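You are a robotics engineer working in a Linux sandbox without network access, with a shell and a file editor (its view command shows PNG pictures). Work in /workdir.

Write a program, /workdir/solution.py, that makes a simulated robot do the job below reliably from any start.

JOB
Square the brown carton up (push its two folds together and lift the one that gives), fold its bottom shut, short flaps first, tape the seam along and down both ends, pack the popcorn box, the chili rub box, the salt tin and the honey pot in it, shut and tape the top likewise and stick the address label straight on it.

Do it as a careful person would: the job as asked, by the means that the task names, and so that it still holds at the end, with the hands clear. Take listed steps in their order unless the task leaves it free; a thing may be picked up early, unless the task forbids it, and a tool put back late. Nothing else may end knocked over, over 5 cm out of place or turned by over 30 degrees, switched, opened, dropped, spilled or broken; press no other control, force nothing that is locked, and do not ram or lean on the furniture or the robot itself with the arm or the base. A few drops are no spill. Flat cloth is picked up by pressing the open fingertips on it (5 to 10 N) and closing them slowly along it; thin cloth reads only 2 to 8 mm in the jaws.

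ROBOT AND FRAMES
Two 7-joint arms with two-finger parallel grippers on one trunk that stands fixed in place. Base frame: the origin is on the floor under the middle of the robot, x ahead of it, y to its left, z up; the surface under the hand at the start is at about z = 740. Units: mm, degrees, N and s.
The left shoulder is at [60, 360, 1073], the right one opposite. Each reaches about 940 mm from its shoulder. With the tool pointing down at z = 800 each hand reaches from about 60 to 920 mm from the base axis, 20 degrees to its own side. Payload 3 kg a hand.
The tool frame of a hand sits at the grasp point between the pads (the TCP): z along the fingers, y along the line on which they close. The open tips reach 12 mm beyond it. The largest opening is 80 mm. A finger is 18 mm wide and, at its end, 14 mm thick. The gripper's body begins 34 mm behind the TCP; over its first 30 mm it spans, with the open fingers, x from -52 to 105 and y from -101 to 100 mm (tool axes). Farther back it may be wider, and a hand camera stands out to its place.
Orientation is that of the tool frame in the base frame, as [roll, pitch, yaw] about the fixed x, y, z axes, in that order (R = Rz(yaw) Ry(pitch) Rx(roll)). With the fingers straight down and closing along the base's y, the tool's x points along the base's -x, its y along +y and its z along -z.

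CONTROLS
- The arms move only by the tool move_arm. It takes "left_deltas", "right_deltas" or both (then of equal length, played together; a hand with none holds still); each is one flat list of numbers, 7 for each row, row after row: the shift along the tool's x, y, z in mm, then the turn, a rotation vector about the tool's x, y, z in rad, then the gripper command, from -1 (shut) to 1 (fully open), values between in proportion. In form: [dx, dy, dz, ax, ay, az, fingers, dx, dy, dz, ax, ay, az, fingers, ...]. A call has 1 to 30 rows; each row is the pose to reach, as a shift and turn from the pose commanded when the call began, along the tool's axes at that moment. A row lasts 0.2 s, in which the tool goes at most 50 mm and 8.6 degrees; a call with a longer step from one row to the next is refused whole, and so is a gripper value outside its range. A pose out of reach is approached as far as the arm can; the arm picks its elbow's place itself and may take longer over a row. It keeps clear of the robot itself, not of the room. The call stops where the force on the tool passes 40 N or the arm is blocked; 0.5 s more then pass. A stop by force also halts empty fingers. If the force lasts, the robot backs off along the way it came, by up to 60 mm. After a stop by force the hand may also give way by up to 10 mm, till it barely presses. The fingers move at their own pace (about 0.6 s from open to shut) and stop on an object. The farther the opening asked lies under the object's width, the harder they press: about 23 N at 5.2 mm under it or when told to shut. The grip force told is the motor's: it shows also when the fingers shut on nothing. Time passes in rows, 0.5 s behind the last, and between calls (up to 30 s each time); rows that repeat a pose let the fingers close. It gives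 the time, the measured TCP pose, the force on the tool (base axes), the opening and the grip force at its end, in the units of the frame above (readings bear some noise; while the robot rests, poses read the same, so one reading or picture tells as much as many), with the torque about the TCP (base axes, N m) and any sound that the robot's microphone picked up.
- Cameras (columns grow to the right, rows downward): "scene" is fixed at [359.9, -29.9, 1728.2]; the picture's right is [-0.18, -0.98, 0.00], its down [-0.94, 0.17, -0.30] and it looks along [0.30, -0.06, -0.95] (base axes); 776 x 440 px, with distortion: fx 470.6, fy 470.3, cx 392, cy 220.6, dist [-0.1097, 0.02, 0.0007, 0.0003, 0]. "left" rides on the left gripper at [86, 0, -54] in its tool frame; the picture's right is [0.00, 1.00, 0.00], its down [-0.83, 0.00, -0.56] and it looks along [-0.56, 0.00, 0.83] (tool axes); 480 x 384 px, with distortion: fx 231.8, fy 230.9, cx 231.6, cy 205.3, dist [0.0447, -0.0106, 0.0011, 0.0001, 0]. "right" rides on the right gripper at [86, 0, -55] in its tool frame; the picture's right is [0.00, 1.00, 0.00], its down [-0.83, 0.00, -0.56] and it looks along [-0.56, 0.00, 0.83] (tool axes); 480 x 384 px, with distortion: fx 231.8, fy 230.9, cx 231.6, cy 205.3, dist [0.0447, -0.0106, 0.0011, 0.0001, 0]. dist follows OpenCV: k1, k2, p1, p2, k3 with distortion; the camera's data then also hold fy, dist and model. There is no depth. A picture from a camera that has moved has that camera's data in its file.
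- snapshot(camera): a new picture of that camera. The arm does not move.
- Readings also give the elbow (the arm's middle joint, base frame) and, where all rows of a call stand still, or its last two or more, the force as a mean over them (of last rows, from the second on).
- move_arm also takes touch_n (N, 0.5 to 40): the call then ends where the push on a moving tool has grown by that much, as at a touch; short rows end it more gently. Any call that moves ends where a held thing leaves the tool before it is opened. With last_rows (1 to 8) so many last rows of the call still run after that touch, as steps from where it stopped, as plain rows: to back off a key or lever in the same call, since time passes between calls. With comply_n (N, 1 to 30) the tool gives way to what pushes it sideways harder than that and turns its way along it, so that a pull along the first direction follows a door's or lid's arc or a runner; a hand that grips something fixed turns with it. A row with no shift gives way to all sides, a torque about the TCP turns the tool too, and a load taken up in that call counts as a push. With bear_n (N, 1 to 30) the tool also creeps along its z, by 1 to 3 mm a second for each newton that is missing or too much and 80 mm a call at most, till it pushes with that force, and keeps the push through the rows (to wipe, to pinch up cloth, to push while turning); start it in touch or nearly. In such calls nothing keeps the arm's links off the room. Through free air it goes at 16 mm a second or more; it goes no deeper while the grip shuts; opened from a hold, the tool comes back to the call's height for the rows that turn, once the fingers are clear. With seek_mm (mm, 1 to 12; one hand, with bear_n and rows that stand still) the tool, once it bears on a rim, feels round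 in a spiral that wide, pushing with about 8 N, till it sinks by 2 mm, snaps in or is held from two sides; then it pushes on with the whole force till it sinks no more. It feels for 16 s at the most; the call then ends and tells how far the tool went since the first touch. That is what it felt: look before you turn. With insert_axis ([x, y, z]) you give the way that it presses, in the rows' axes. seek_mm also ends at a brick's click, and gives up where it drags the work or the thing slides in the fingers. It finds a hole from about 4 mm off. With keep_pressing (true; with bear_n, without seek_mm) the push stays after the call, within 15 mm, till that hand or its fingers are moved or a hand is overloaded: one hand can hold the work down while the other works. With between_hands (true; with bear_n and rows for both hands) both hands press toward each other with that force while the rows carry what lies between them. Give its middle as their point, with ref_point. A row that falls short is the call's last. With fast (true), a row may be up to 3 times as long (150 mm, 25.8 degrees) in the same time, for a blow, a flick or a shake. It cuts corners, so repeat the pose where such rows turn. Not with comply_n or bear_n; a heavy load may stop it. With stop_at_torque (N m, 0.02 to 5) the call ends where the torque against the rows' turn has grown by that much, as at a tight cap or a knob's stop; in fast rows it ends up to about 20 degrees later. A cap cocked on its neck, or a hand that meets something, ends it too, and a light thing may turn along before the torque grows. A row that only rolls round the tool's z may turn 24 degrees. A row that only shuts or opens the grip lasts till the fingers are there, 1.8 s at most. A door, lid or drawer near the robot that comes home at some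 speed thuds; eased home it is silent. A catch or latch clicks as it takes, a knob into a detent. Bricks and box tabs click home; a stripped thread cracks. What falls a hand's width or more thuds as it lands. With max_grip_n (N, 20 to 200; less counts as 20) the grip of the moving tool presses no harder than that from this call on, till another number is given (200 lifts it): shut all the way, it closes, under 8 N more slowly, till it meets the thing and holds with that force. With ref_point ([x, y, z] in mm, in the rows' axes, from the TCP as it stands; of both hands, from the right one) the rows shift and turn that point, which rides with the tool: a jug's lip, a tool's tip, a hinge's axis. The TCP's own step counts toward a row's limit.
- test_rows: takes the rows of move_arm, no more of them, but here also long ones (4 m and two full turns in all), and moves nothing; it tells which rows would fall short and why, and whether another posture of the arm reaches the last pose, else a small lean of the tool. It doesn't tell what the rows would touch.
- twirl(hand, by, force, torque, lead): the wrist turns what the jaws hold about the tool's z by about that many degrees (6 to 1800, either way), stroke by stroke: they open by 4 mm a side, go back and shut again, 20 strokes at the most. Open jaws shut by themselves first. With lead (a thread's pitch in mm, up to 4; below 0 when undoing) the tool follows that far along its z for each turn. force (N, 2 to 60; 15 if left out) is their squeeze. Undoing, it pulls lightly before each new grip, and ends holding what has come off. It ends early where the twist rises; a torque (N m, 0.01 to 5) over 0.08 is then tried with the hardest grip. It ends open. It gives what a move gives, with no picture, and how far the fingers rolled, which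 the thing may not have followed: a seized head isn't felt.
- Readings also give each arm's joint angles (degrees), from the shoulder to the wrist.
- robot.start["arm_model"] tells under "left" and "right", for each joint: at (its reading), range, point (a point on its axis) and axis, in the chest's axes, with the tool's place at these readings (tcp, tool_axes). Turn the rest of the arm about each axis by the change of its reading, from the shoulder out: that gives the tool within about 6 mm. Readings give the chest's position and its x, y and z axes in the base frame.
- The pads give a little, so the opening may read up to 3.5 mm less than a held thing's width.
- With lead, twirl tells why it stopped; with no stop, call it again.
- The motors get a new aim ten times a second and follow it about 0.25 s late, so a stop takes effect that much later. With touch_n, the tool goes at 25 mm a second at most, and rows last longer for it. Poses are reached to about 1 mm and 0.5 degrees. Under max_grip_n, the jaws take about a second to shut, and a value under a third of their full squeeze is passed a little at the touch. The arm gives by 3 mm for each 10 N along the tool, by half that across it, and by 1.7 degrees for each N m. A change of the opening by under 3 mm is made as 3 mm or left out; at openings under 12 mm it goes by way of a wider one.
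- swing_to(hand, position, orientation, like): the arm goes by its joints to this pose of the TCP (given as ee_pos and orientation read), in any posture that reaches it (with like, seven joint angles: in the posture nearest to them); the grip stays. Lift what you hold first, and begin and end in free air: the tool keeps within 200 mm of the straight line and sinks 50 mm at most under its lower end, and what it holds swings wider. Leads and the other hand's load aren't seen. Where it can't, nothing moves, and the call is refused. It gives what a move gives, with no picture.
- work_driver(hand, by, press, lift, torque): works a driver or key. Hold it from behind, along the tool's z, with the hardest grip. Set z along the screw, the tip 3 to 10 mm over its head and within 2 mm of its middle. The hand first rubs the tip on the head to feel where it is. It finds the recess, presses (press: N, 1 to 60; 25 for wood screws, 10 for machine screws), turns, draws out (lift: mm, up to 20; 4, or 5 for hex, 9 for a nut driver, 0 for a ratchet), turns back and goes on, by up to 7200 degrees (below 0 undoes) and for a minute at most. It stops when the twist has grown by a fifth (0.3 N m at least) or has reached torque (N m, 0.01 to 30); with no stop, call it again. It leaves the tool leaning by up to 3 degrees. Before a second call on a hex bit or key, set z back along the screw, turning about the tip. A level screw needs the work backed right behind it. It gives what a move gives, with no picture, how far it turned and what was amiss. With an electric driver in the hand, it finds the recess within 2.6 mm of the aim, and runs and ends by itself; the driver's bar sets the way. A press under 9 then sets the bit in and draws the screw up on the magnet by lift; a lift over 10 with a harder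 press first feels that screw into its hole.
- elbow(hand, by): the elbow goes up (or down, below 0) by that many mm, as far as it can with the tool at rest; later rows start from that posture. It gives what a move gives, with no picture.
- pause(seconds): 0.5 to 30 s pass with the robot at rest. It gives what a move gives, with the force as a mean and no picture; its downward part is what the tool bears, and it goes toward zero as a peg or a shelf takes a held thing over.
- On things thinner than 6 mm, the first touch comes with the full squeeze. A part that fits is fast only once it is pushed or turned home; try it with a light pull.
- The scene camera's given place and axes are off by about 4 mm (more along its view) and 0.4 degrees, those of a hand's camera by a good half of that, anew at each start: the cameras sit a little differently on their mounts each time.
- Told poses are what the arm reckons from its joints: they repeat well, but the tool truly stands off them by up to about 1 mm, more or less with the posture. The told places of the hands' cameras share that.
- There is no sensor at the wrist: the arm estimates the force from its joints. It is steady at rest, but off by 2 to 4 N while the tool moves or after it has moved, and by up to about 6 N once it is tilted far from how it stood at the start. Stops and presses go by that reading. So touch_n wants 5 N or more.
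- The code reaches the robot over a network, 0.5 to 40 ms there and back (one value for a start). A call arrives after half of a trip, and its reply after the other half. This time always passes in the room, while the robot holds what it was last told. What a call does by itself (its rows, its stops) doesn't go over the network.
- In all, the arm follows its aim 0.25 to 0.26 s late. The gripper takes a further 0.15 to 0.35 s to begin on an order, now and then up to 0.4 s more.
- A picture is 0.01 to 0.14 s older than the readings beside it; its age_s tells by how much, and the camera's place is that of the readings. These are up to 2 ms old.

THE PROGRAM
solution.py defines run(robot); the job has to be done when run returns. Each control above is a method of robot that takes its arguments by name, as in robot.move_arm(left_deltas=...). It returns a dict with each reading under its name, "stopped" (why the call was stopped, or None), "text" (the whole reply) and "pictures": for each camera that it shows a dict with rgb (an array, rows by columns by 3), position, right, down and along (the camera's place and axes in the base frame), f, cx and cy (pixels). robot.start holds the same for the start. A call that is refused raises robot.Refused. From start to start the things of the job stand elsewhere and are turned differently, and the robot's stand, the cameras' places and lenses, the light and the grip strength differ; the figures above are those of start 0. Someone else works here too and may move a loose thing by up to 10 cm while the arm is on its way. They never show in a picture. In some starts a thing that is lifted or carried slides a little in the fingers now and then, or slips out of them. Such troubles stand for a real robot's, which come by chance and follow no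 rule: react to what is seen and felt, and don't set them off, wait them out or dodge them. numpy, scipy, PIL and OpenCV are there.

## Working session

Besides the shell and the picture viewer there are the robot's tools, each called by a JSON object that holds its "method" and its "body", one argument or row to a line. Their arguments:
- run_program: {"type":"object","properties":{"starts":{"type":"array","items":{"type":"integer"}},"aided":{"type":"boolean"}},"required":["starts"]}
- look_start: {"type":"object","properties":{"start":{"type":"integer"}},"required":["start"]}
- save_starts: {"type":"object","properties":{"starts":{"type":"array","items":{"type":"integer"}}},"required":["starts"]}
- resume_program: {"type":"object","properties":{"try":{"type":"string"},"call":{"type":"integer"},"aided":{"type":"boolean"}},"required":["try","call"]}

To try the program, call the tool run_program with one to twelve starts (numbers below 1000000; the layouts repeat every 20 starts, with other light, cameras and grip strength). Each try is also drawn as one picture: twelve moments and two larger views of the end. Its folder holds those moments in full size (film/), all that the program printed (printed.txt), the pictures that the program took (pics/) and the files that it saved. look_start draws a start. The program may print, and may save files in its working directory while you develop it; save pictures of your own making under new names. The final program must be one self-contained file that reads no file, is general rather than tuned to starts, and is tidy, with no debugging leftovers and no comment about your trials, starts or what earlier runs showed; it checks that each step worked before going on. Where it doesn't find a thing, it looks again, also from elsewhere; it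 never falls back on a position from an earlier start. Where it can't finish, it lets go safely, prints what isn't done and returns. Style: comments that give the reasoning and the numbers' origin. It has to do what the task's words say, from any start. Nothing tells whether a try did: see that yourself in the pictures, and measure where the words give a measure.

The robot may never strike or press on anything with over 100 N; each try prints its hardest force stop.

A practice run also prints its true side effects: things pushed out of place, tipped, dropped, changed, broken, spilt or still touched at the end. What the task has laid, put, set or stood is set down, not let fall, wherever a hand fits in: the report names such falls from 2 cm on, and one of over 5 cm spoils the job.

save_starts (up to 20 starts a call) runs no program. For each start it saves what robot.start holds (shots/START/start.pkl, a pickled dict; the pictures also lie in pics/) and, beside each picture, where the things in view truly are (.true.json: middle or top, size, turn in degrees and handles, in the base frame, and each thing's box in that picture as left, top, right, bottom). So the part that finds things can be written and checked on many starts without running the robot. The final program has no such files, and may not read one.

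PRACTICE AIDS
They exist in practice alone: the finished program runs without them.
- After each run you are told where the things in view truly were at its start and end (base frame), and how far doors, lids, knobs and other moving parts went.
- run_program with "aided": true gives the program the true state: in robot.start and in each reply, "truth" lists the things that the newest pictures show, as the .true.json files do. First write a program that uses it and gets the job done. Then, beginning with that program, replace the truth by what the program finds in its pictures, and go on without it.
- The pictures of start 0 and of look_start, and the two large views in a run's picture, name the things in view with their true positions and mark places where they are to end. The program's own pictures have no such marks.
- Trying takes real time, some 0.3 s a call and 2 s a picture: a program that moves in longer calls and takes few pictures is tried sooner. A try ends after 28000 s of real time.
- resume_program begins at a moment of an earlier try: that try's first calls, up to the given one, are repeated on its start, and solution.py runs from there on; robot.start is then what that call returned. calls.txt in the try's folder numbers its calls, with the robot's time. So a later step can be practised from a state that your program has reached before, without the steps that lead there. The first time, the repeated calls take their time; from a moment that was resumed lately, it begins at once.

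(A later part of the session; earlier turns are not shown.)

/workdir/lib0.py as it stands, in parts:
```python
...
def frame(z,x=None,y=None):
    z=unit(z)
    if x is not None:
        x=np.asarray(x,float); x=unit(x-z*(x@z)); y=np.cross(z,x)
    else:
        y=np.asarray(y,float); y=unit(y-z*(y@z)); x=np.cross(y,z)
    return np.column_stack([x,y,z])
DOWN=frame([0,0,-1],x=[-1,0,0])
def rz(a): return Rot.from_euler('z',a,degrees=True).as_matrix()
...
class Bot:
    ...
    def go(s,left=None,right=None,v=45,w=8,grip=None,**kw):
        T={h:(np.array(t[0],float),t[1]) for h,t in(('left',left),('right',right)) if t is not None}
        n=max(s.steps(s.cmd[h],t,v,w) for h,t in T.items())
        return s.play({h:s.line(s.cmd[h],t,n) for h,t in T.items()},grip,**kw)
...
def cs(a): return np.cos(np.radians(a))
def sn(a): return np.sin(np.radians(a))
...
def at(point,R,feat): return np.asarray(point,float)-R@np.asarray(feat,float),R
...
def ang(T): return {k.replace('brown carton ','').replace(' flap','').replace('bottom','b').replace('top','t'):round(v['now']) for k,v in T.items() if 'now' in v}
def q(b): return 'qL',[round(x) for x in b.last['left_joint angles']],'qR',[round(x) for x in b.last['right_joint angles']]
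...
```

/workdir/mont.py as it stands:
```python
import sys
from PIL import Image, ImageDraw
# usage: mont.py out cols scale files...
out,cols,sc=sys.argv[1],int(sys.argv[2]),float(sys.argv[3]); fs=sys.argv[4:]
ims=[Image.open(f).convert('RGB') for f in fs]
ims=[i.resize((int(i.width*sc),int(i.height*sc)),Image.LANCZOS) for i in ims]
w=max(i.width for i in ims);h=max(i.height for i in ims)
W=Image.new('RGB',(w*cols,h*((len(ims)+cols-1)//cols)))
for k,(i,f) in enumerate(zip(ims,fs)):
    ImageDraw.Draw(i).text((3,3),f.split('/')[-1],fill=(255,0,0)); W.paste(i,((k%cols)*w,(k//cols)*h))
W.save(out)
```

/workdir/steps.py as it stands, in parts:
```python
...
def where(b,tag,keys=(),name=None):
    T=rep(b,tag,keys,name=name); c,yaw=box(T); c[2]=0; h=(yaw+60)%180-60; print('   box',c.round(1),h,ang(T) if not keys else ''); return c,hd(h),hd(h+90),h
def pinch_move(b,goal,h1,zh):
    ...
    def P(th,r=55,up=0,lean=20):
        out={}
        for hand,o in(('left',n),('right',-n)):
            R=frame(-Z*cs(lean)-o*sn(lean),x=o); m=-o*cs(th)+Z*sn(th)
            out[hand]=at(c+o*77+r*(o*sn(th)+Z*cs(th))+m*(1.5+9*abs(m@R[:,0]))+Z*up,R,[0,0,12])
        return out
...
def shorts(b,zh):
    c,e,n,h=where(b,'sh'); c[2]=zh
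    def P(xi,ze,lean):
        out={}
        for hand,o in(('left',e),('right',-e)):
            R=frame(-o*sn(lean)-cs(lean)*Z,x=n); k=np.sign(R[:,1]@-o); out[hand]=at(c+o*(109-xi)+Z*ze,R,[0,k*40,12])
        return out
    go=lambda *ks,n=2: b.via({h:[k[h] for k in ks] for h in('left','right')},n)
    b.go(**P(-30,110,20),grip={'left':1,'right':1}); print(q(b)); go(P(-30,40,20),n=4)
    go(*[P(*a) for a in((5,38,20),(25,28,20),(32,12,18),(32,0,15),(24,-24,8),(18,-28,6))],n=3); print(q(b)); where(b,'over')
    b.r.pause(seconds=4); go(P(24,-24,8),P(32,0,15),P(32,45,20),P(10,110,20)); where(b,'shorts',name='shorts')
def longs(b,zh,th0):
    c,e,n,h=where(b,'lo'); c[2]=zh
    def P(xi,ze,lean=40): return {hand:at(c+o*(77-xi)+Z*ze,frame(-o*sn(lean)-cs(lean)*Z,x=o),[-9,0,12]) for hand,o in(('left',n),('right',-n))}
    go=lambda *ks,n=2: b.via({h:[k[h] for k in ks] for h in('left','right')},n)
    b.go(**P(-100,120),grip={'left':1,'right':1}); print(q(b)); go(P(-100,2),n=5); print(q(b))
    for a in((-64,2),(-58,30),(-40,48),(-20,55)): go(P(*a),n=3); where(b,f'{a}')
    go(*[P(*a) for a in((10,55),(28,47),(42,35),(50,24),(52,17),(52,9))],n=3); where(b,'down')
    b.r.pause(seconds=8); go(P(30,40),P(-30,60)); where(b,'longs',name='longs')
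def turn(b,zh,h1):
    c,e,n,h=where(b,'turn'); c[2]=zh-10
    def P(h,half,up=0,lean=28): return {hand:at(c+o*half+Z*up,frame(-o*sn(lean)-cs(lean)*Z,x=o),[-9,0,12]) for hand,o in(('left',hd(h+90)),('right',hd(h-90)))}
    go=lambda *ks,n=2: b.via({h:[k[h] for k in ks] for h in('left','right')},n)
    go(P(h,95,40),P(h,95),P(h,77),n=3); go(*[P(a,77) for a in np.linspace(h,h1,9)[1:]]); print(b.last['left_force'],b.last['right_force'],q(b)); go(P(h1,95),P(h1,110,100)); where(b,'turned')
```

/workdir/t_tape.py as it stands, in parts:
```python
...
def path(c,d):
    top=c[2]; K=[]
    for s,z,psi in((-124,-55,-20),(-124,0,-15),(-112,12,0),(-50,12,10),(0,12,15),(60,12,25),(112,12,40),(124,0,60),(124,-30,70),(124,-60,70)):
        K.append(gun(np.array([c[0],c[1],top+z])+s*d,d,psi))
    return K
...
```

{"method": "resume_program", "body": {
  "try": "045_start14",
  "call": 346,
  "aided": true
}}

```text
start 14: the program ran to its end; ended at 600 s after 69 calls; force stops 0; side effects: none; picture: runs/049_start14/film.png
truly, at the start (base frame, mm): brown carton middle [629.0, -185.0, 742.0], turned -90.0 degrees; popcorn box middle [700.0, 32.0, 771.0], turned -90.0 degrees; brown carton inside top [581.0, -185.0, 818.0], turned -90.0 degrees; chili rub box middle [700.0, 138.0, 768.0], turned -90.0 degrees; salt tin middle [796.0, 35.0, 772.0], turned -90.0 degrees; honey pot middle [796.0, 135.0, 775.0], turned -90.0 degrees; address label middle [537.0, 60.0, 815.0], turned -90.0 degrees; brown carton back wall middle [629.0, -335.0, 751.0], turned to 178.0 degrees (shut 90.0, open 0.0); brown carton back bottom flap middle [537.0, -335.0, 751.0], turned to 0.0 degrees (shut 90.0, open 0.0); brown carton back top flap middle [720.0, -335.0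, 751.0], turned to 0.0 degrees (shut 90.0, open 0.0); brown carton front bottom flap middle [537.0, -185.0, 742.0], turned to 0.0 degrees (shut 90.0, open 0.0); label feeder middle [563.0, 60.0, 777.0], turned -90.0 degrees; brown carton left bottom flap middle [541.0, -150.0, 748.0], turned to 0.0 degrees (shut 90.0, open 0.0); brown carton left wall middle [629.0, -150.0, 748.0], turned to 2.0 degrees (shut 90.0, open 0.0); brown carton front top flap middle [720.0, -185.0, 742.0], turned to 0.0 degrees (shut 90.0, open 0.0); red tape gun middle [659.0, -559.0, 769.0], turned 0.0 degrees
truly, at the end (base frame, mm): brown carton middle [665.0, -281.0, 795.0], turned -125.0 degrees; popcorn box middle [641.0, -266.0, 764.0], turned -124.0 degrees; chili rub box middle [596.0, -234.0, 761.0], turned -125.0 degrees; salt tin middle [637.0, -262.0, 803.0], turned -125.0 degrees; honey pot middle [591.0, -232.0, 800.0], turned -125.0 degrees; address label middle [537.0, 60.0, 815.0], turned -90.0 degrees; label feeder middle [563.0, 60.0, 777.0], turned -90.0 degrees; gift board middle [748.0, 85.0, 746.0], turned -90.0 degrees; brown carton left top flap middle [665.0, -146.0, 882.0], turned to 0.0 degrees (shut 90.0, open 0.0); brown carton right top flap middle [537.0, -330.0, 882.0], turned to -0.0 degrees (shut 90.0, open 0.0); brown carton left wall middle [665.0, -146.0, 795.0], turned to 88.9 degrees (shut 90.0, open 0.0); brown carton back top flap middle [508.0, -174.0, 861.0], turned to -70.9 degrees (shut 90.0, open 0.0); red tape gun middle [640.0, -701.0, 769.0], turned 0.0 degrees; brown carton front top flap middle [694.0, -302.0, 859.0], turned to -72.7 degrees (shut 90.0, open 0.0); brown carton right wall middle [537.0, -330.0, 795.0], turned to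 88.9 degrees (shut 90.0, open 0.0); brown carton back wall middle [537.0, -195.0, 795.0], turned to 91.1 degrees (shut 90.0, open 0.0)
truly, parts that move: brown carton back wall turns from 90 (shut) to 0 (open) degrees: 178 at the start, 91.1 to 178 on the way, 91.1 at the end; brown carton back bottom flap turns from 90 (shut) to 0 (open) degrees: 0 at the start, 0 to 90 on the way, 90 at the end; brown carton back top flap turns from 90 (shut) to 0 (open) degrees: 0 at the start, -119.2 to 0.5 on the way, -70.9 at the end; brown carton front bottom flap turns from 90 (shut) to 0 (open) degrees: 0 at the start, 0 to 90.1 on the way, 90 at the end; brown carton left bottom flap turns from 90 (shut) to 0 (open) degrees: 0 at the start, 0 to 89.8 on the way, 89.7 at the end; brown carton left wall turns from 90 (shut) to 0 (open) degrees: 2 at the start, 2 to 88.9 on the way, 88.9 at the end; brown carton front top flap turns from 90 (shut) to 0 (open) degrees: 0 at the start, -122.1 to 0.4 on the way, -72.7 at the end; brown carton right bottom flap turns from 90 (shut) to 0 (open) degrees: 89.8 at the start, 89.7 to 89.8 on the way, 89.7 at the end
5, 40, 30], 'qR', [-51, 47, 72, 95, -28, 82, -118])
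('qL', [37, 37, 12, 109, -37, 18, 45], 'qR', [-40, 62, 56, 86, -37, 73, -123])
splayed L [0.5, -1.9, -0.6] R [-2.3, -0.3, 1.3] [664.0, -281.0, 795.0] -125.0 90 
   box [ 600.1 -238.1    0. ] 55.0 {'back t': -71, 'front t': -73, 'right t': 0, 'left t': 0, 'back wall': 91, 'right wall': 89, 'left wall': 89, 'front b': 90, 'right b': 90}
('qL', [4, 17, 35, 107, -11, 59, -47], 'qR', [-85, 14, 68, 114, -15, 61, -70])
popcorn box L [0.1, 0.0, -0.1] R [-1.3, -0.2, 0.2] [664.0, -281.0, 795.0] -125.0 90 popcorn box@[700.0, 32.0, 771.0] y-90.0 t0
   box [ 600.1 -238.1    0. ] 55.0 
l p=[630.7, -258.1, 793.7] o=[-180.0, -19.9, -34.8] F=[0.3, -1.9, -1.3] T=[0.29, 0.07, 0.21] w=71.8 [32, 74, 31, 52, -46, 43, -148]
STOP stopped in row 7 (left hand): the force on the tool changed by as much as was asked; the commanded pose now lies on the row's line, as far along as th
l p=[631.1, -258.5, 782.8] o=[-179.6, -19.8, -34.8] F=[0.2, -1.3, -0.9] T=[0.41, -0.03, 0.08] w=71.8
chili rub box L [0.9, -1.6, 0.1] R [-1.8, -0.9, 1.1] [665.0, -281.0, 795.0] -125.0 90 chili rub box@[700.0, 138.0, 768.0] y-90.0 t0
   box [ 601.1 -238.1    0. ] 55.0 
l p=[608.6, -243.6, 787.0] o=[179.7, -20.1, -35.0] F=[-0.4, -1.4, -3.7] T=[0.29, -0.22, 0.11] w=71.8 [29, 68, 29, 65, -48, 37, -143]
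l p=[608.6, -243.1, 773.2] o=[179.9, -19.9, -35.0] F=[-0.2, -2.0, 0.5] T=[0.13, -0.05, 0.13] w=71.8
salt tin L [0.8, -1.8, -1.2] R [-2.4, -1.7, 0.2] [665.0, -281.0, 795.0] -125.0 90 salt tin@[796.0, 35.0, 772.0] y-90.0 t0
   box [ 601.1 -238.1    0. ] 55.0 
l p=[636.9, -262.1, 832.3] o=[179.8, -16.4, -34.9] F=[-0.2, -1.4, -3.2] T=[0.27, -0.05, 0.18] w=51.8 [34, 75, 31, 43, -40, 53, -154]
l p=[637.0, -262.9, 818.1] o=[179.7, -16.4, -34.9] F=[-0.7, -1.9, -1.4] T=[0.18, -0.13, 0.11] w=51.8
honey pot L [0.3, -1.7, -0.5] R [-3.0, -1.3, 0.3] [665.0, -281.0, 795.0] -125.0 90 honey pot@[796.0, 135.0, 775.0] y-90.0 t0
   box [ 601.1 -238.1    0. ] 55.0 
l p=[592.8, -231.4, 832.3] o=[179.6, -12.1, -35.0] F=[1.6, -2.3, -1.6] T=[0.38, 0.29, 0.07] w=47.8 [27, 63, 33, 68, -42, 48, -148]
l p=[592.6, -232.2, 817.4] o=[179.6, -12.1, -35.0] F=[0.7, -2.6, -1.6] T=[0.27, 0.17, 0.17] w=47.8
end L [0.5, -1.4, -0.7] R [-2.5, 0.7, 1.3] [665.0, -281.0, 795.0] -125.0 90 popcorn box@[641.0, -266.0, 764.0] y-124.0 t3; chili rub box@[596.0, -234.0, 761.0] y-125.0 t3; salt tin@[637.0, -262.0, 803.0] y-125.0 t3; honey pot@[591.0, -232.0, 800.0] y-125.0 t3
   box [ 601.1 -238.1    0. ] 55.0
```

```bash
cd /workdir; cut -c1-220 runs/049_start14/printed.txt | head -24; tail -1 runs/049_start14/calls.txt
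```

```text
pm L [0.2, -2.2, -0.6] R [-2.4, -0.6, -0.1] [624.0, -417.0, 795.0] -179.0 90 
   box [ 621.2 -340.1    0. ] 1.0 {'front t': 0, 'right t': 0, 'left t': 0, 'back t': 0, 'right wall': 89, 'front b': 90, 'left wall': 89, 'right b': 90}
sp L [-1.2, -1.2, -0.3] R [-1.6, -1.0, 2.8] [665.0, -282.0, 795.0] -125.0 90 
   box [ 601.1 -239.1    0. ] 55.0 {'front t': 0, 'right t': 0, 'right wall': 89, 'back t': 0, 'left t': 0, 'right b': 90, 'front b': 90, 'back wall': 91}
('qL', [30, 30, 23, 94, -25, 40, 30], 'qR', [-51, 47, 72, 95, -28, 82, -118])
('qL', [37, 37, 12, 109, -37, 18, 45], 'qR', [-40, 62, 56, 86, -37, 73, -123])
splayed L [0.5, -1.9, -0.6] R [-2.3, -0.3, 1.3] [664.0, -281.0, 795.0] -125.0 90 
   box [ 600.1 -238.1    0. ] 55.0 {'back t': -71, 'front t': -73, 'right t': 0, 'left t': 0, 'back wall': 91, 'right wall': 89, 'left wall': 89, 'front b': 90, 'right b': 90}
('qL', [4, 17, 35, 107, -11, 59, -47], 'qR', [-85, 14, 68, 114, -15, 61, -70])
popcorn box L [0.1, 0.0, -0.1] R [-1.3, -0.2, 0.2] [664.0, -281.0, 795.0] -125.0 90 popcorn box@[700.0, 32.0, 771.0] y-90.0 t0
   box [ 600.1 -238.1    0. ] 55.0 
l p=[630.7, -258.1, 793.7] o=[-180.0, -19.9, -34.8] F=[0.3, -1.9, -1.3] T=[0.29, 0.07, 0.21] w=71.8 [32, 74, 31, 52, -46, 43, -148]
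STOP stopped in row 7 (left hand): the force on the tool changed by as much as was asked; the commanded pose now lies on the row's line, as far along as th
l p=[631.1, -258.5, 782.8] o=[-179.6, -19.8, -34.8] F=[0.2, -1.3, -0.9] T=[0.41, -0.03, 0.08] w=71.8
chili rub box L [0.9, -1.6, 0.1] R [-1.8, -0.9, 1.1] [665.0, -281.0, 795.0] -125.0 90 chili rub box@[700.0, 138.0, 768.0] y-90.0 t0
   box [ 601.1 -238.1    0. ] 55.0 
l p=[608.6, -243.6, 787.0] o=[179.7, -20.1, -35.0] F=[-0.4, -1.4, -3.7] T=[0.29, -0.22, 0.11] w=71.8 [29, 68, 29, 65, -48, 37, -143]
l p=[608.6, -243.1, 773.2] o=[179.9, -19.9, -35.0] F=[-0.2, -2.0, 0.5] T=[0.13, -0.05, 0.13] w=71.8
salt tin L [0.8, -1.8, -1.2] R [-2.4, -1.7, 0.2] [665.0, -281.0, 795.0] -125.0 90 salt tin@[796.0, 35.0, 772.0] y-90.0 t0
   box [ 601.1 -238.1    0. ] 55.0 
l p=[636.9, -262.1, 832.3] o=[179.8, -16.4, -34.9] F=[-0.2, -1.4, -3.2] T=[0.27, -0.05, 0.18] w=51.8 [34, 75, 31, 43, -40, 53, -154]
l p=[637.0, -262.9, 818.1] o=[179.7, -16.4, -34.9] F=[-0.7, -1.9, -1.4] T=[0.18, -0.13, 0.11] w=51.8
honey pot L [0.3, -1.7, -0.5] R [-3.0, -1.3, 0.3] [665.0, -281.0, 795.0] -125.0 90 honey pot@[796.0, 135.0, 775.0] y-90.0 t0
   box [ 601.1 -238.1    0. ] 55.0 
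415 599.8 s snapshot
```

```bash
cd /workdir; cat > solution.py <<'E'
import sys; sys.path.insert(0,'/workdir')
from steps import *
def run(robot):
    b=Bot(robot); b.last=robot.pause(seconds=0.5); b.g={'left':1,'right':1}
    b.go(left=([600,50,1020],rz(-90)@DOWN),right=([520,-480,1020],DOWN))
    shorts(b,843.5)
    b.go(left=([520,-100,1020],rz(-35)@DOWN),right=([600,-480,1020],rz(50)@DOWN))
    longs(b,847.5,-70); turn(b,847.5,10); where(b,'end',('box','tin','pot'),name='end')
E
```

```text
(no output)
```

{"method": "resume_program", "body": {
  "try": "049_start14",
  "call": 415,
  "aided": true
}}

```text
start 14: the program ran to its end; ended at 658 s after 33 calls; force stops 0; side effects: none; picture: runs/050_start14/film.png
truly, at the start (base frame, mm): brown carton middle [629.0, -185.0, 742.0], turned -90.0 degrees; popcorn box middle [700.0, 32.0, 771.0], turned -90.0 degrees; brown carton inside top [581.0, -185.0, 818.0], turned -90.0 degrees; chili rub box middle [700.0, 138.0, 768.0], turned -90.0 degrees; salt tin middle [796.0, 35.0, 772.0], turned -90.0 degrees; honey pot middle [796.0, 135.0, 775.0], turned -90.0 degrees; address label middle [537.0, 60.0, 815.0], turned -90.0 degrees; brown carton back wall middle [629.0, -335.0, 751.0], turned to 178.0 degrees (shut 90.0, open 0.0); brown carton back bottom flap middle [537.0, -335.0, 751.0], turned to 0.0 degrees (shut 90.0, open 0.0); brown carton back top flap middle [720.0, -335.0, 751.0], turned to 0.0 degrees (shut 90.0, open 0.0); brown carton front bottom flap middle [537.0, -185.0, 742.0], turned to 0.0 degrees (shut 90.0, open 0.0); label feeder middle [563.0, 60.0, 777.0], turned -90.0 degrees; brown carton left bottom flap middle [541.0, -150.0, 748.0], turned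 to 0.0 degrees (shut 90.0, open 0.0); brown carton left wall middle [629.0, -150.0, 748.0], turned to 2.0 degrees (shut 90.0, open 0.0); brown carton front top flap middle [720.0, -185.0, 742.0], turned to 0.0 degrees (shut 90.0, open 0.0); red tape gun middle [659.0, -559.0, 769.0], turned 0.0 degrees
truly, at the end (base frame, mm): brown carton middle [696.0, -399.0, 795.0], turned -168.0 degrees; popcorn box middle [689.0, -369.0, 764.0], turned -167.0 degrees; chili rub box middle [677.0, -316.0, 761.0], turned -167.0 degrees; salt tin middle [687.0, -364.0, 803.0], turned -168.0 degrees; honey pot middle [674.0, -312.0, 800.0], turned -168.0 degrees; address label middle [537.0, 60.0, 815.0], turned -90.0 degrees; brown carton front top flap middle [704.0, -434.0, 859.0], turned to -72.5 degrees (shut 90.0, open 0.0); brown carton back top flap middle [654.0, -214.0, 861.0], turned to -70.9 degrees (shut 90.0, open 0.0); brown carton right top flap middle [606.0, -338.0, 847.0], turned to 85.7 degrees (shut 90.0, open 0.0); brown carton left top flap middle [751.0, -309.0, 849.0], turned to 82.3 degrees (shut 90.0, open 0.0); brown carton back wall middle [661.0, -249.0, 795.0], turned to 91.1 degrees (shut 90.0, open 0.0); brown carton right wall middle [569.0, -347.0, 795.0], turned to 88.9 degrees (shut 90.0, open 0.0); brown carton left wall middle [788.0, -300.0, 795.0], turned to 88.9 degrees (shut 90.0, open 0.0); brown carton right bottom flap middle [607.0, -338.0, 745.0], turned to 89.7 degrees (shut 90.0, open 0.0); brown carton left bottom flap middle [751.0, -309.0, 745.0], turned to 89.7 degrees (shut 90.0, open 0.0); brown carton back bottom flap middle [669.0, -286.0, 742.0], turned to 90.0 degrees (shut 90.0, open 0.0)
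truly, parts that move: brown carton back wall turns from 90 (shut) to 0 (open) degrees: 178 at the start, 91.1 to 178 on the way, 91.1 at the end; brown carton back bottom flap turns from 90 (shut) to 0 (open) degrees: 0 at the start, 0 to 90 on the way, 90 at the end; brown carton back top flap turns from 90 (shut) to 0 (open) degrees: 0 at the start, -119.2 to 0.5 on the way, -70.9 at the end; brown carton front bottom flap turns from 90 (shut) to 0 (open) degrees: 0 at the start, 0 to 90.1 on the way, 90 at the end; brown carton left bottom flap turns from 90 (shut) to 0 (open) degrees: 0 at the start, 0 to 89.8 on the way, 89.7 at the end; brown carton left wall turns from 90 (shut) to 0 (open) degrees: 2 at the start, 2 to 88.9 on the way, 88.9 at the end; brown carton front top flap turns from 90 (shut) to 0 (open) degrees: 0 at the start, -122.1 to 0.4 on the way, -72.5 at the end; brown carton right bottom flap turns from 90 (shut) to 0 (open) degrees: 89.8 at the start, 89.7 to 89.8 on the way, 89.7 at the end
])
(-64, 2) L [0.5, -2.1, -0.8] R [-3.0, -2.1, 2.3] [657.0, -272.0, 795.0] -125.0 90 
   box [ 593.1 -229.1    0. ] 55.0 {'back t': -68, 'front t': -91, 'back wall': 91, 'back b': 90, 'right t': 86, 'left t': 82, 'right wall': 89, 'left wall': 89, 'right b': 90}
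(-58, 30) L [-0.2, -1.3, -2.0] R [-2.5, -1.0, 0.3] [657.0, -271.0, 795.0] -125.0 90 
   box [ 593.1 -228.1    0. ] 55.0 {'back t': -50, 'front t': -73, 'back wall': 91, 'right t': 86, 'left t': 82, 'back b': 90, 'right wall': 89, 'left wall': 89, 'right b': 90}
(-40, 48) L [0.0, -0.8, -3.2] R [-3.7, -0.6, -0.8] [660.0, -274.0, 795.0] -125.0 86 
   box [ 596.1 -231.1    0. ] 55.0 {'back t': -44, 'front t': -73, 'back wall': 91, 'right t': 86, 'left t': 82, 'back b': 90, 'right wall': 89, 'left wall': 89, 'right b': 90}
(-20, 55) L [-0.5, -0.9, -2.1] R [-1.8, -1.6, -0.8] [664.0, -277.0, 794.0] -125.0 82 
   box [ 600.1 -234.1    0. ] 55.0 {'back t': -44, 'front t': -72, 'back wall': 91, 'right t': 86, 'left t': 82, 'right wall': 89, 'left wall': 89, 'right b': 90, 'left b': 90}
down L [-9.2, 6.8, 10.5] R [-0.7, -3.7, 13.0] [729.0, -321.0, 795.0] -124.0 90 
   box [ 664.3 -279.2    0. ] 56.0 {'back t': -46, 'right t': 86, 'back wall': 91, 'left t': 86, 'back b': 90, 'right wall': 89, 'left wall': 89, 'right b': 90, 'left b': 90, 'front t': -75}
longs L [0.9, -1.5, 0.1] R [-3.7, -0.6, 1.8] [730.0, -321.0, 795.0] -124.0 90 
   box [ 665.3 -279.2    0. ] 56.0 {'front t': -73, 'back t': -57, 'right t': 86, 'left t': 82, 'right wall': 89, 'back wall': 91, 'left wall': 89, 'right b': 90, 'left b': 90}
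turn L [0.9, -1.5, 0.1] R [-3.7, -0.6, 1.8] [730.0, -321.0, 795.0] -124.0 90 
   box [ 665.3 -279.2    0. ] 56.0 {'front t': -73, 'back t': -57, 'right t': 86, 'left t': 82, 'right wall': 89, 'back wall': 91, 'left wall': 89, 'right b': 90, 'left b': 90}
[0.5, -2.7, 1.0] [0.7, 2.5, -0.1] ('qL', [7, 68, 48, 75, -40, 33, -26], 'qR', [-43, 44, 41, 104, -1, 50, -108])
turned L [0.9, -2.1, -1.0] R [-1.5, -1.3, -0.5] [696.0, -399.0, 795.0] -168.0 90 
   box [ 678.5 -324.     0. ] 12.0 {'front t': -72, 'back t': -71, 'right t': 86, 'left t': 82, 'back wall': 91, 'right wall': 89, 'left wall': 89, 'left b': 90, 'back b': 90}
end L [0.9, -2.1, -1.0] R [-1.5, -1.3, -0.5] [696.0, -399.0, 795.0] -168.0 90 popcorn box@[689.0, -369.0, 764.0] y-167.0 t3; chili rub box@[677.0, -316.0, 761.0] y-167.0 t3; salt tin@[687.0, -364.0, 803.0] y-168.0 t3; honey pot@[674.0, -312.0, 800.0] y-168.0 t3
   box [ 678.5 -324.     0. ] 12.0
```

```bash
cd /workdir; cut -c1-220 runs/050_start14/printed.txt | head -20; tail -1 runs/050_start14/calls.txt
```

```text
sh L [1.4, -2.3, -0.5] R [-1.1, -0.9, 0.3] [665.0, -281.0, 795.0] -125.0 90 
   box [ 601.1 -238.1    0. ] 55.0 {'right t': 0, 'left t': 0, 'right wall': 89, 'back t': -71, 'front t': -73, 'left wall': 89, 'right b': 90}
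('qL', [20, 59, 23, 48, 0, 76, -3], 'qR', [-71, -22, 64, 150, 57, 46, -15])
('qL', [30, 65, 14, 53, -8, 63, 4], 'qR', [-28, 16, 26, 146, -6, 16, 39])
over L [-1.6, -4.6, 1.3] R [1.0, 1.7, 4.2] [666.0, -280.0, 795.0] -125.0 90 
   box [ 602.1 -237.1    0. ] 55.0 {'left t': 140, 'right t': 146, 'left b': 90, 'right b': 90, 'back wall': 91, 'back b': 90, 'front t': -73, 'back t': -71}
shorts L [0.1, -3.2, -1.7] R [-0.3, -0.1, 0.2] [666.0, -280.0, 795.0] -125.0 90 
   box [ 602.1 -237.1    0. ] 55.0 {'left t': 82, 'right t': 86, 'left wall': 89, 'right wall': 89, 'front t': -73, 'back t': -71, 'left b': 90, 'right b': 90, 'back wall': 91}
lo L [-0.3, -2.1, -1.9] R [-2.9, 0.2, -0.6] [666.0, -280.0, 795.0] -125.0 90 
   box [ 602.1 -237.1    0. ] 55.0 {'back t': -71, 'left t': 82, 'back wall': 91, 'right t': 86, 'front t': -73, 'right wall': 89, 'left b': 90, 'right b': 90}
STOP right hand out of reach, approached as far as the arm can: row 13 (row 13: the arm is stretched; short by 18.0 mm and 8.0 degrees)
('qL', [50, 13, -3, 126, -78, 7, 86], 'qR', [-18, 70, 42, 29, -13, 116, -131])
STOP right hand out of reach, approached as far as the arm can: row 2 (row 2: the arm is stretched; short by 13.0 mm and 1.0 degrees)
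('qL', [51, 20, -6, 122, -95, 6, 104], 'qR', [-14, 76, 38, 21, -12, 118, -135])
(-64, 2) L [0.5, -2.1, -0.8] R [-3.0, -2.1, 2.3] [657.0, -272.0, 795.0] -125.0 90 
   box [ 593.1 -229.1    0. ] 55.0 {'back t': -68, 'front t': -91, 'back wall': 91, 'back b': 90, 'right t': 86, 'left t': 82, 'right wall': 89, 'left wall': 89, 'right b': 90}
(-58, 30) L [-0.2, -1.3, -2.0] R [-2.5, -1.0, 0.3] [657.0, -271.0, 795.0] -125.0 90 
   box [ 593.1 -228.1    0. ] 55.0 {'back t': -50, 'front t': -73, 'back wall': 91, 'right t': 86, 'left t': 82, 'back b': 90, 'right wall': 89, 'left wall': 89, 'right b': 90}
(-40, 48) L [0.0, -0.8, -3.2] R [-3.7, -0.6, -0.8] [660.0, -274.0, 795.0] -125.0 86 
   box [ 596.1 -231.1    0. ] 55.0 {'back t': -44, 'front t': -73, 'back wall': 91, 'right t': 86, 'left t': 82, 'back b': 90, 'right wall': 89, 'left wall': 89, 'right b': 90}
448 658.0 s snapshot
```

```bash
cd /workdir; python3 - <<'E'
s=open('steps.py').read()
a=s.index("    b.go(**P(-100,120),grip"); b=s.index("    go(*[P(*a) for a in((10,55)")
s=s[:a]+'''    def E(th,out=0,up=0,lean=20): return {hand:at(c+o*(77+76*sn(th)+1.5+out)+Z*(76*cs(th)+up),frame(-o*sn(lean)-cs(lean)*Z,x=o),[-9,0,-6]) for hand,o in(('left',n),('right',-n))}
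    b.go(**E(th0,18,70),grip={'left':1,'right':1}); print(q(b)); go(E(th0,18),n=5); print(q(b))
    for a,l in((70,20),(55,22),(40,26),(20,32)): go(E(a,lean=l),n=3); where(b,f'{a}')
'''+s[b:]
s=s.replace("b.r.pause(seconds=4); go(P(24","b.r.pause(seconds=12); go(P(24")
s=s.replace("print('   box',c.round(1),h,ang(T) if not keys else '')","print('   box',c[:2].round(1),h,[(k,v) for k,v in ang(T).items() if k[-2:]==(' t' if T['brown carton'if 'brown carton' in T else 'brown carton back wall']['centre'][2]<830 else ' b')] if not keys else '')")
open('steps.py','w').write(s)
E
sed -i 's/longs(b,847.5,-70)/longs(b,847.5,72)/' solution.py
```

```text
(no output)
```

{"method": "resume_program", "body": {
  "try": "049_start14",
  "call": 415,
  "aided": true
}}

```text
start 14: the program ran to its end; ended at 663 s after 33 calls; force stops 0; side effects: none; picture: runs/051_start14/film.png
truly, at the start (base frame, mm): brown carton middle [629.0, -185.0, 742.0], turned -90.0 degrees; popcorn box middle [700.0, 32.0, 771.0], turned -90.0 degrees; brown carton inside top [581.0, -185.0, 818.0], turned -90.0 degrees; chili rub box middle [700.0, 138.0, 768.0], turned -90.0 degrees; salt tin middle [796.0, 35.0, 772.0], turned -90.0 degrees; honey pot middle [796.0, 135.0, 775.0], turned -90.0 degrees; address label middle [537.0, 60.0, 815.0], turned -90.0 degrees; brown carton back wall middle [629.0, -335.0, 751.0], turned to 178.0 degrees (shut 90.0, open 0.0); brown carton back bottom flap middle [537.0, -335.0, 751.0], turned to 0.0 degrees (shut 90.0, open 0.0); brown carton back top flap middle [720.0, -335.0, 751.0], turned to 0.0 degrees (shut 90.0, open 0.0); brown carton front bottom flap middle [537.0, -185.0, 742.0], turned to 0.0 degrees (shut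 90.0, open 0.0); label feeder middle [563.0, 60.0, 777.0], turned -90.0 degrees; brown carton left bottom flap middle [541.0, -150.0, 748.0], turned to 0.0 degrees (shut 90.0, open 0.0); brown carton left wall middle [629.0, -150.0, 748.0], turned to 2.0 degrees (shut 90.0, open 0.0); brown carton front top flap middle [720.0, -185.0, 742.0], turned to 0.0 degrees (shut 90.0, open 0.0); red tape gun middle [659.0, -559.0, 769.0], turned 0.0 degrees
truly, at the end (base frame, mm): brown carton middle [625.0, -310.0, 795.0], turned -170.0 degrees; popcorn box middle [619.0, -282.0, 764.0], turned -169.0 degrees; salt tin middle [618.0, -277.0, 803.0], turned -169.0 degrees; honey pot middle [606.0, -223.0, 800.0], turned -170.0 degrees; address label middle [537.0, 60.0, 815.0], turned -90.0 degrees; brown carton front top flap middle [620.0, -286.0, 877.0], turned to 40.4 degrees (shut 90.0, open 0.0); brown carton back top flap middle [599.0, -185.0, 877.0], turned to 41.7 degrees (shut 90.0, open 0.0); brown carton back wall middle [595.0, -160.0, 795.0], turned to 91.1 degrees (shut 90.0, open 0.0); brown carton right top flap middle [537.0, -248.0, 846.0], turned to 87.6 degrees (shut 90.0, open 0.0); brown carton left top flap middle [682.0, -222.0, 846.0], turned to 87.2 degrees (shut 90.0, open 0.0); brown carton right wall middle [500.0, -255.0, 795.0], turned to 88.9 degrees (shut 90.0, open 0.0); brown carton back bottom flap middle [601.0, -197.0, 742.0], turned to 90.0 degrees (shut 90.0, open 0.0); brown carton front bottom flap middle [618.0, -273.0, 742.0], turned to 90.0 degrees (shut 90.0, open 0.0); brown carton left wall middle [720.0, -215.0, 795.0], turned to 88.9 degrees (shut 90.0, open 0.0); label feeder middle [563.0, 60.0, 777.0], turned -90.0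 degrees; brown carton right bottom flap middle [537.0, -248.0, 745.0], turned to 89.7 degrees (shut 90.0, open 0.0)
truly, parts that move: brown carton back wall turns from 90 (shut) to 0 (open) degrees: 178 at the start, 91.1 to 178 on the way, 91.1 at the end; brown carton back bottom flap turns from 90 (shut) to 0 (open) degrees: 0 at the start, 0 to 90 on the way, 90 at the end; brown carton back top flap turns from 90 (shut) to 0 (open) degrees: 0 at the start, -70.9 to 90.3 on the way, 41.7 at the end; brown carton front bottom flap turns from 90 (shut) to 0 (open) degrees: 0 at the start, 0 to 90 on the way, 90 at the end; brown carton left bottom flap turns from 90 (shut) to 0 (open) degrees: 0 at the start, 0 to 89.7 on the way, 89.7 at the end; brown carton left wall turns from 90 (shut) to 0 (open) degrees: 2 at the start, 2 to 88.9 on the way, 88.9 at the end; brown carton front top flap turns from 90 (shut) to 0 (open) degrees: 0 at the start, -72.7 to 90.3 on the way, 40.4 at the end; brown carton left top flap turns from 90 (shut) to 0 (open) degrees: 0 at the start, 0 to 142.1 on the way, 87.2 at the end
66, 15, 52, -8, 63, 4], 'qR', [-27, 16, 26, 146, -6, 16, 38])
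over L [-1.5, -5.3, 0.9] R [0.0, 3.7, 3.0] [665.0, -281.0, 795.0] -125.0 90 
   box [ 601.1 -238.1] 55.0 [('right t', 144), ('left t', 141), ('front t', -73), ('back t', -71)]
shorts L [0.4, -2.4, -1.4] R [-0.2, 0.5, -1.6] [665.0, -281.0, 795.0] -125.0 90 
   box [ 601.1 -238.1] 55.0 [('left t', 86), ('right t', 88), ('back t', -71), ('front t', -73)]
lo L [-1.4, -1.4, -0.8] R [-3.3, 0.8, 1.9] [665.0, -281.0, 795.0] -125.0 90 
   box [ 601.1 -238.1] 55.0 [('back t', -71), ('left t', 86), ('right t', 88), ('front t', -73)]
('qL', [37, 20, 14, 121, -27, 23, 38], 'qR', [-37, 59, 58, 72, -32, 86, -128])
('qL', [40, 28, 10, 120, -35, 16, 45], 'qR', [-36, 64, 55, 73, -36, 80, -128])
70 L [0.1, -2.2, -0.5] R [-1.9, -2.6, -0.5] [665.0, -281.0, 795.0] -125.0 90 
   box [ 601.1 -238.1] 55.0 [('back t', -71), ('front t', -71), ('right t', 88), ('left t', 86)]
55 L [-2.1, -1.3, -0.2] R [-1.8, -2.0, -0.1] [665.0, -281.0, 795.0] -125.0 90 
   box [ 601.1 -238.1] 55.0 [('front t', -55), ('back t', -56), ('left t', 86), ('right t', 88)]
40 L [-1.6, -0.2, 0.2] R [-0.1, -3.6, -0.5] [665.0, -281.0, 795.0] -125.0 90 
   box [ 601.1 -238.1] 55.0 [('front t', -40), ('back t', -40), ('left t', 86), ('right t', 88)]
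20 L [-0.1, -0.8, -1.2] R [-1.6, -1.6, 0.1] [665.0, -281.0, 795.0] -125.0 90 
   box [ 601.1 -238.1] 55.0 [('back t', -16), ('front t', -16), ('left t', 86), ('right t', 88)]
down L [-2.4, 0.9, 7.8] R [-0.6, -5.6, 11.0] [665.0, -280.0, 795.0] -125.0 90 
   box [ 601.1 -237.1] 55.0 [('back t', 90), ('front t', 90), ('right t', 90), ('left t', 90)]
longs L [1.4, -1.2, -2.2] R [-2.9, -0.9, 0.0] [665.0, -280.0, 795.0] -125.0 90 
   box [ 601.1 -237.1] 55.0 [('front t', 41), ('back t', 42), ('right t', 88), ('left t', 87)]
turn L [1.4, -1.2, -2.2] R [-2.9, -0.9, 0.0] [665.0, -280.0, 795.0] -125.0 90 
   box [ 601.1 -237.1] 55.0 [('front t', 41), ('back t', 42), ('right t', 88), ('left t', 87)]
[0.7, 1.0, -0.5] [-0.5, -3.9, 0.4] ('qL', [2, 56, 45, 98, -38, 22, -21], 'qR', [-63, 50, 61, 120, -23, 43, -91])
turned L [0.4, -2.4, -1.1] R [-2.1, 0.5, 0.1] [625.0, -310.0, 795.0] -170.0 90 
   box [ 610.2 -234.4] 10.0 [('front t', 40), ('back t', 42), ('right t', 88), ('left t', 87)]
end L [0.4, -2.4, -1.1] R [-2.1, 0.5, 0.1] [625.0, -310.0, 795.0] -170.0 90 popcorn box@[619.0, -282.0, 764.0] y-169.0 t3; salt tin@[618.0, -277.0, 803.0] y-169.0 t3; honey pot@[606.0, -223.0, 800.0] y-170.0 t3
   box [ 610.2 -234.4] 10.0
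```

```bash
cd /workdir; cut -c1-220 runs/051_start14/printed.txt | head -12; tail -1 runs/051_start14/calls.txt
```

```text
sh L [1.6, -2.6, -1.1] R [-0.7, -0.9, 0.2] [665.0, -281.0, 795.0] -125.0 90 
   box [ 601.1 -238.1] 55.0 [('right t', 0), ('left t', 0), ('back t', -71), ('front t', -73)]
('qL', [20, 59, 23, 49, 0, 76, -3], 'qR', [-71, -22, 65, 150, 57, 46, -15])
('qL', [30, 66, 15, 52, -8, 63, 4], 'qR', [-27, 16, 26, 146, -6, 16, 38])
over L [-1.5, -5.3, 0.9] R [0.0, 3.7, 3.0] [665.0, -281.0, 795.0] -125.0 90 
   box [ 601.1 -238.1] 55.0 [('right t', 144), ('left t', 141), ('front t', -73), ('back t', -71)]
shorts L [0.4, -2.4, -1.4] R [-0.2, 0.5, -1.6] [665.0, -281.0, 795.0] -125.0 90 
   box [ 601.1 -238.1] 55.0 [('left t', 86), ('right t', 88), ('back t', -71), ('front t', -73)]
lo L [-1.4, -1.4, -0.8] R [-3.3, 0.8, 1.9] [665.0, -281.0, 795.0] -125.0 90 
   box [ 601.1 -238.1] 55.0 [('back t', -71), ('left t', 86), ('right t', 88), ('front t', -73)]
('qL', [37, 20, 14, 121, -27, 23, 38], 'qR', [-37, 59, 58, 72, -32, 86, -128])
('qL', [40, 28, 10, 120, -35, 16, 45], 'qR', [-36, 64, 55, 73, -36, 80, -128])
448 663.0 s snapshot
```

View /workdir/runs/051_start14/film.png

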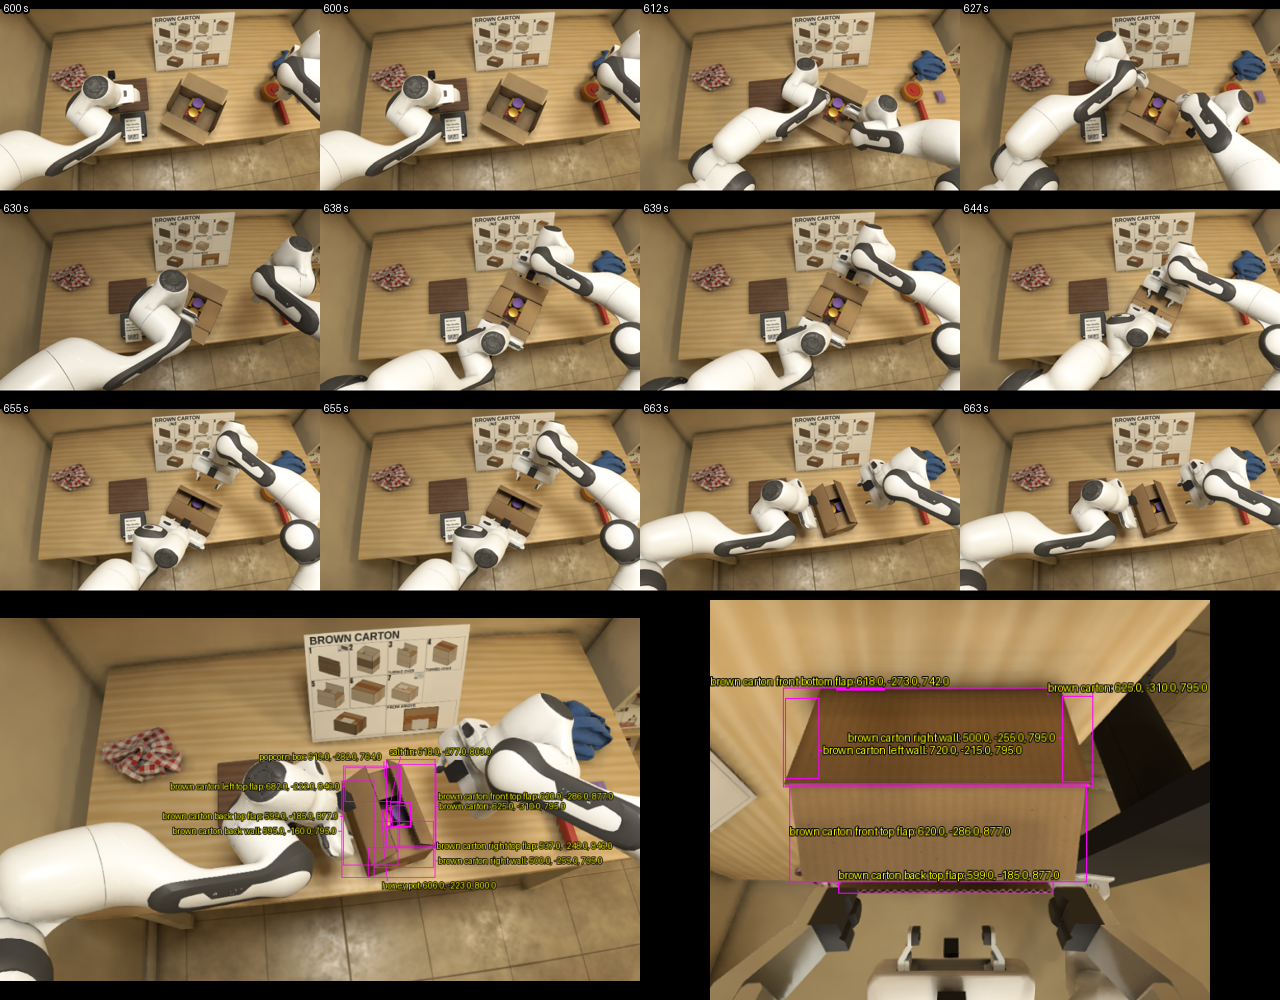

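```bash
cd /workdir; cd runs/001_start14; python3 ../../mont.py ../../v/m1.png 3 1 a_lab0.png a_lab1.png a_lab2.png a_sign1.png a_sign2.png a_sign3.png
```

```text
bash: cd: runs/001_start14: No such file or directory
python3.13: can't open file '/workdir/../../mont.py': [Errno 2] No such file or directory
```

View /workdir/v/m1.png

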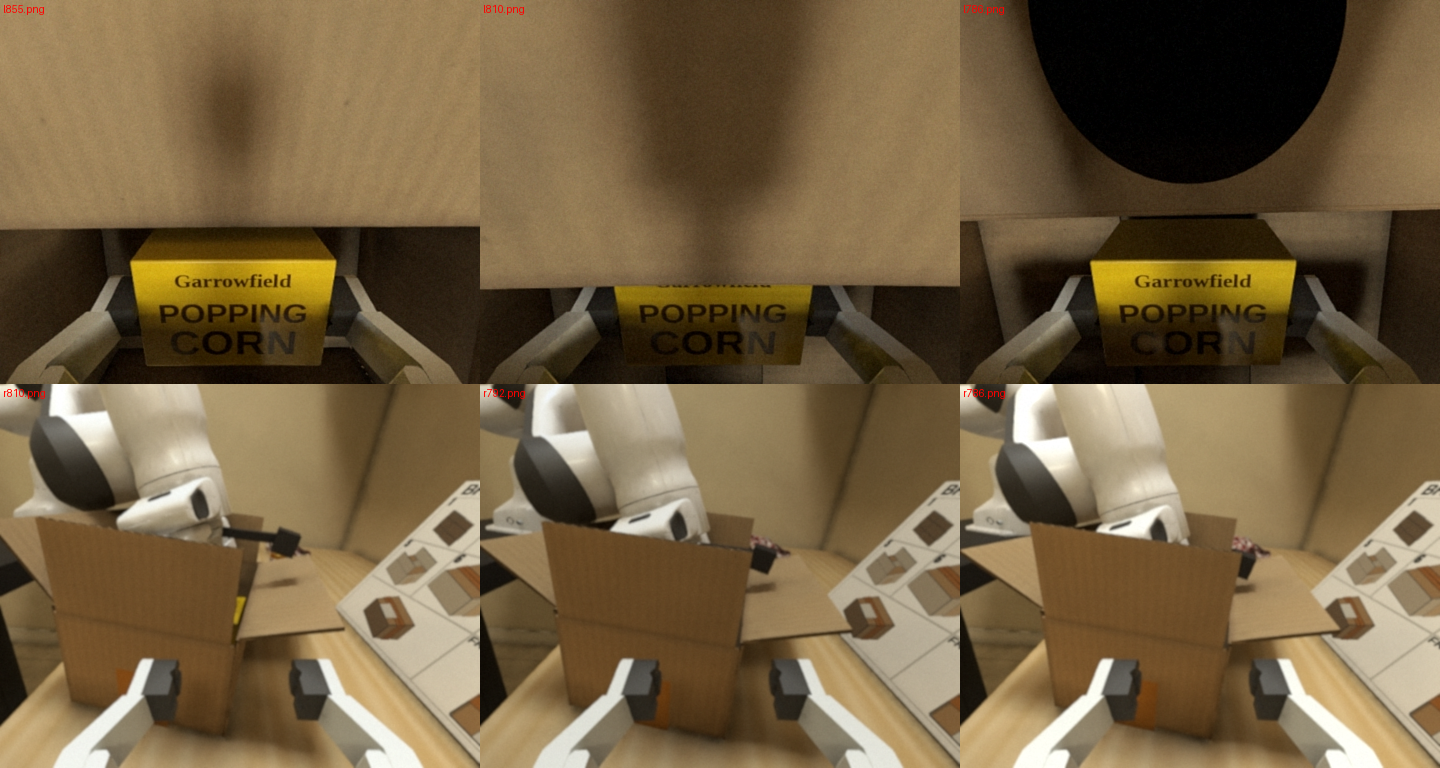

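```bash
cd /workdir; d=$(dirname $(ls runs/*/a_lab0.png | head -1)); cd $d; python3 ../../mont.py ../../v/m1.png 3 1 a_lab0.png a_lab1.png a_lab2.png a_sign1.png a_sign2.png a_sign3.png; pwd
```

```text
/workdir/runs/003_start14
```

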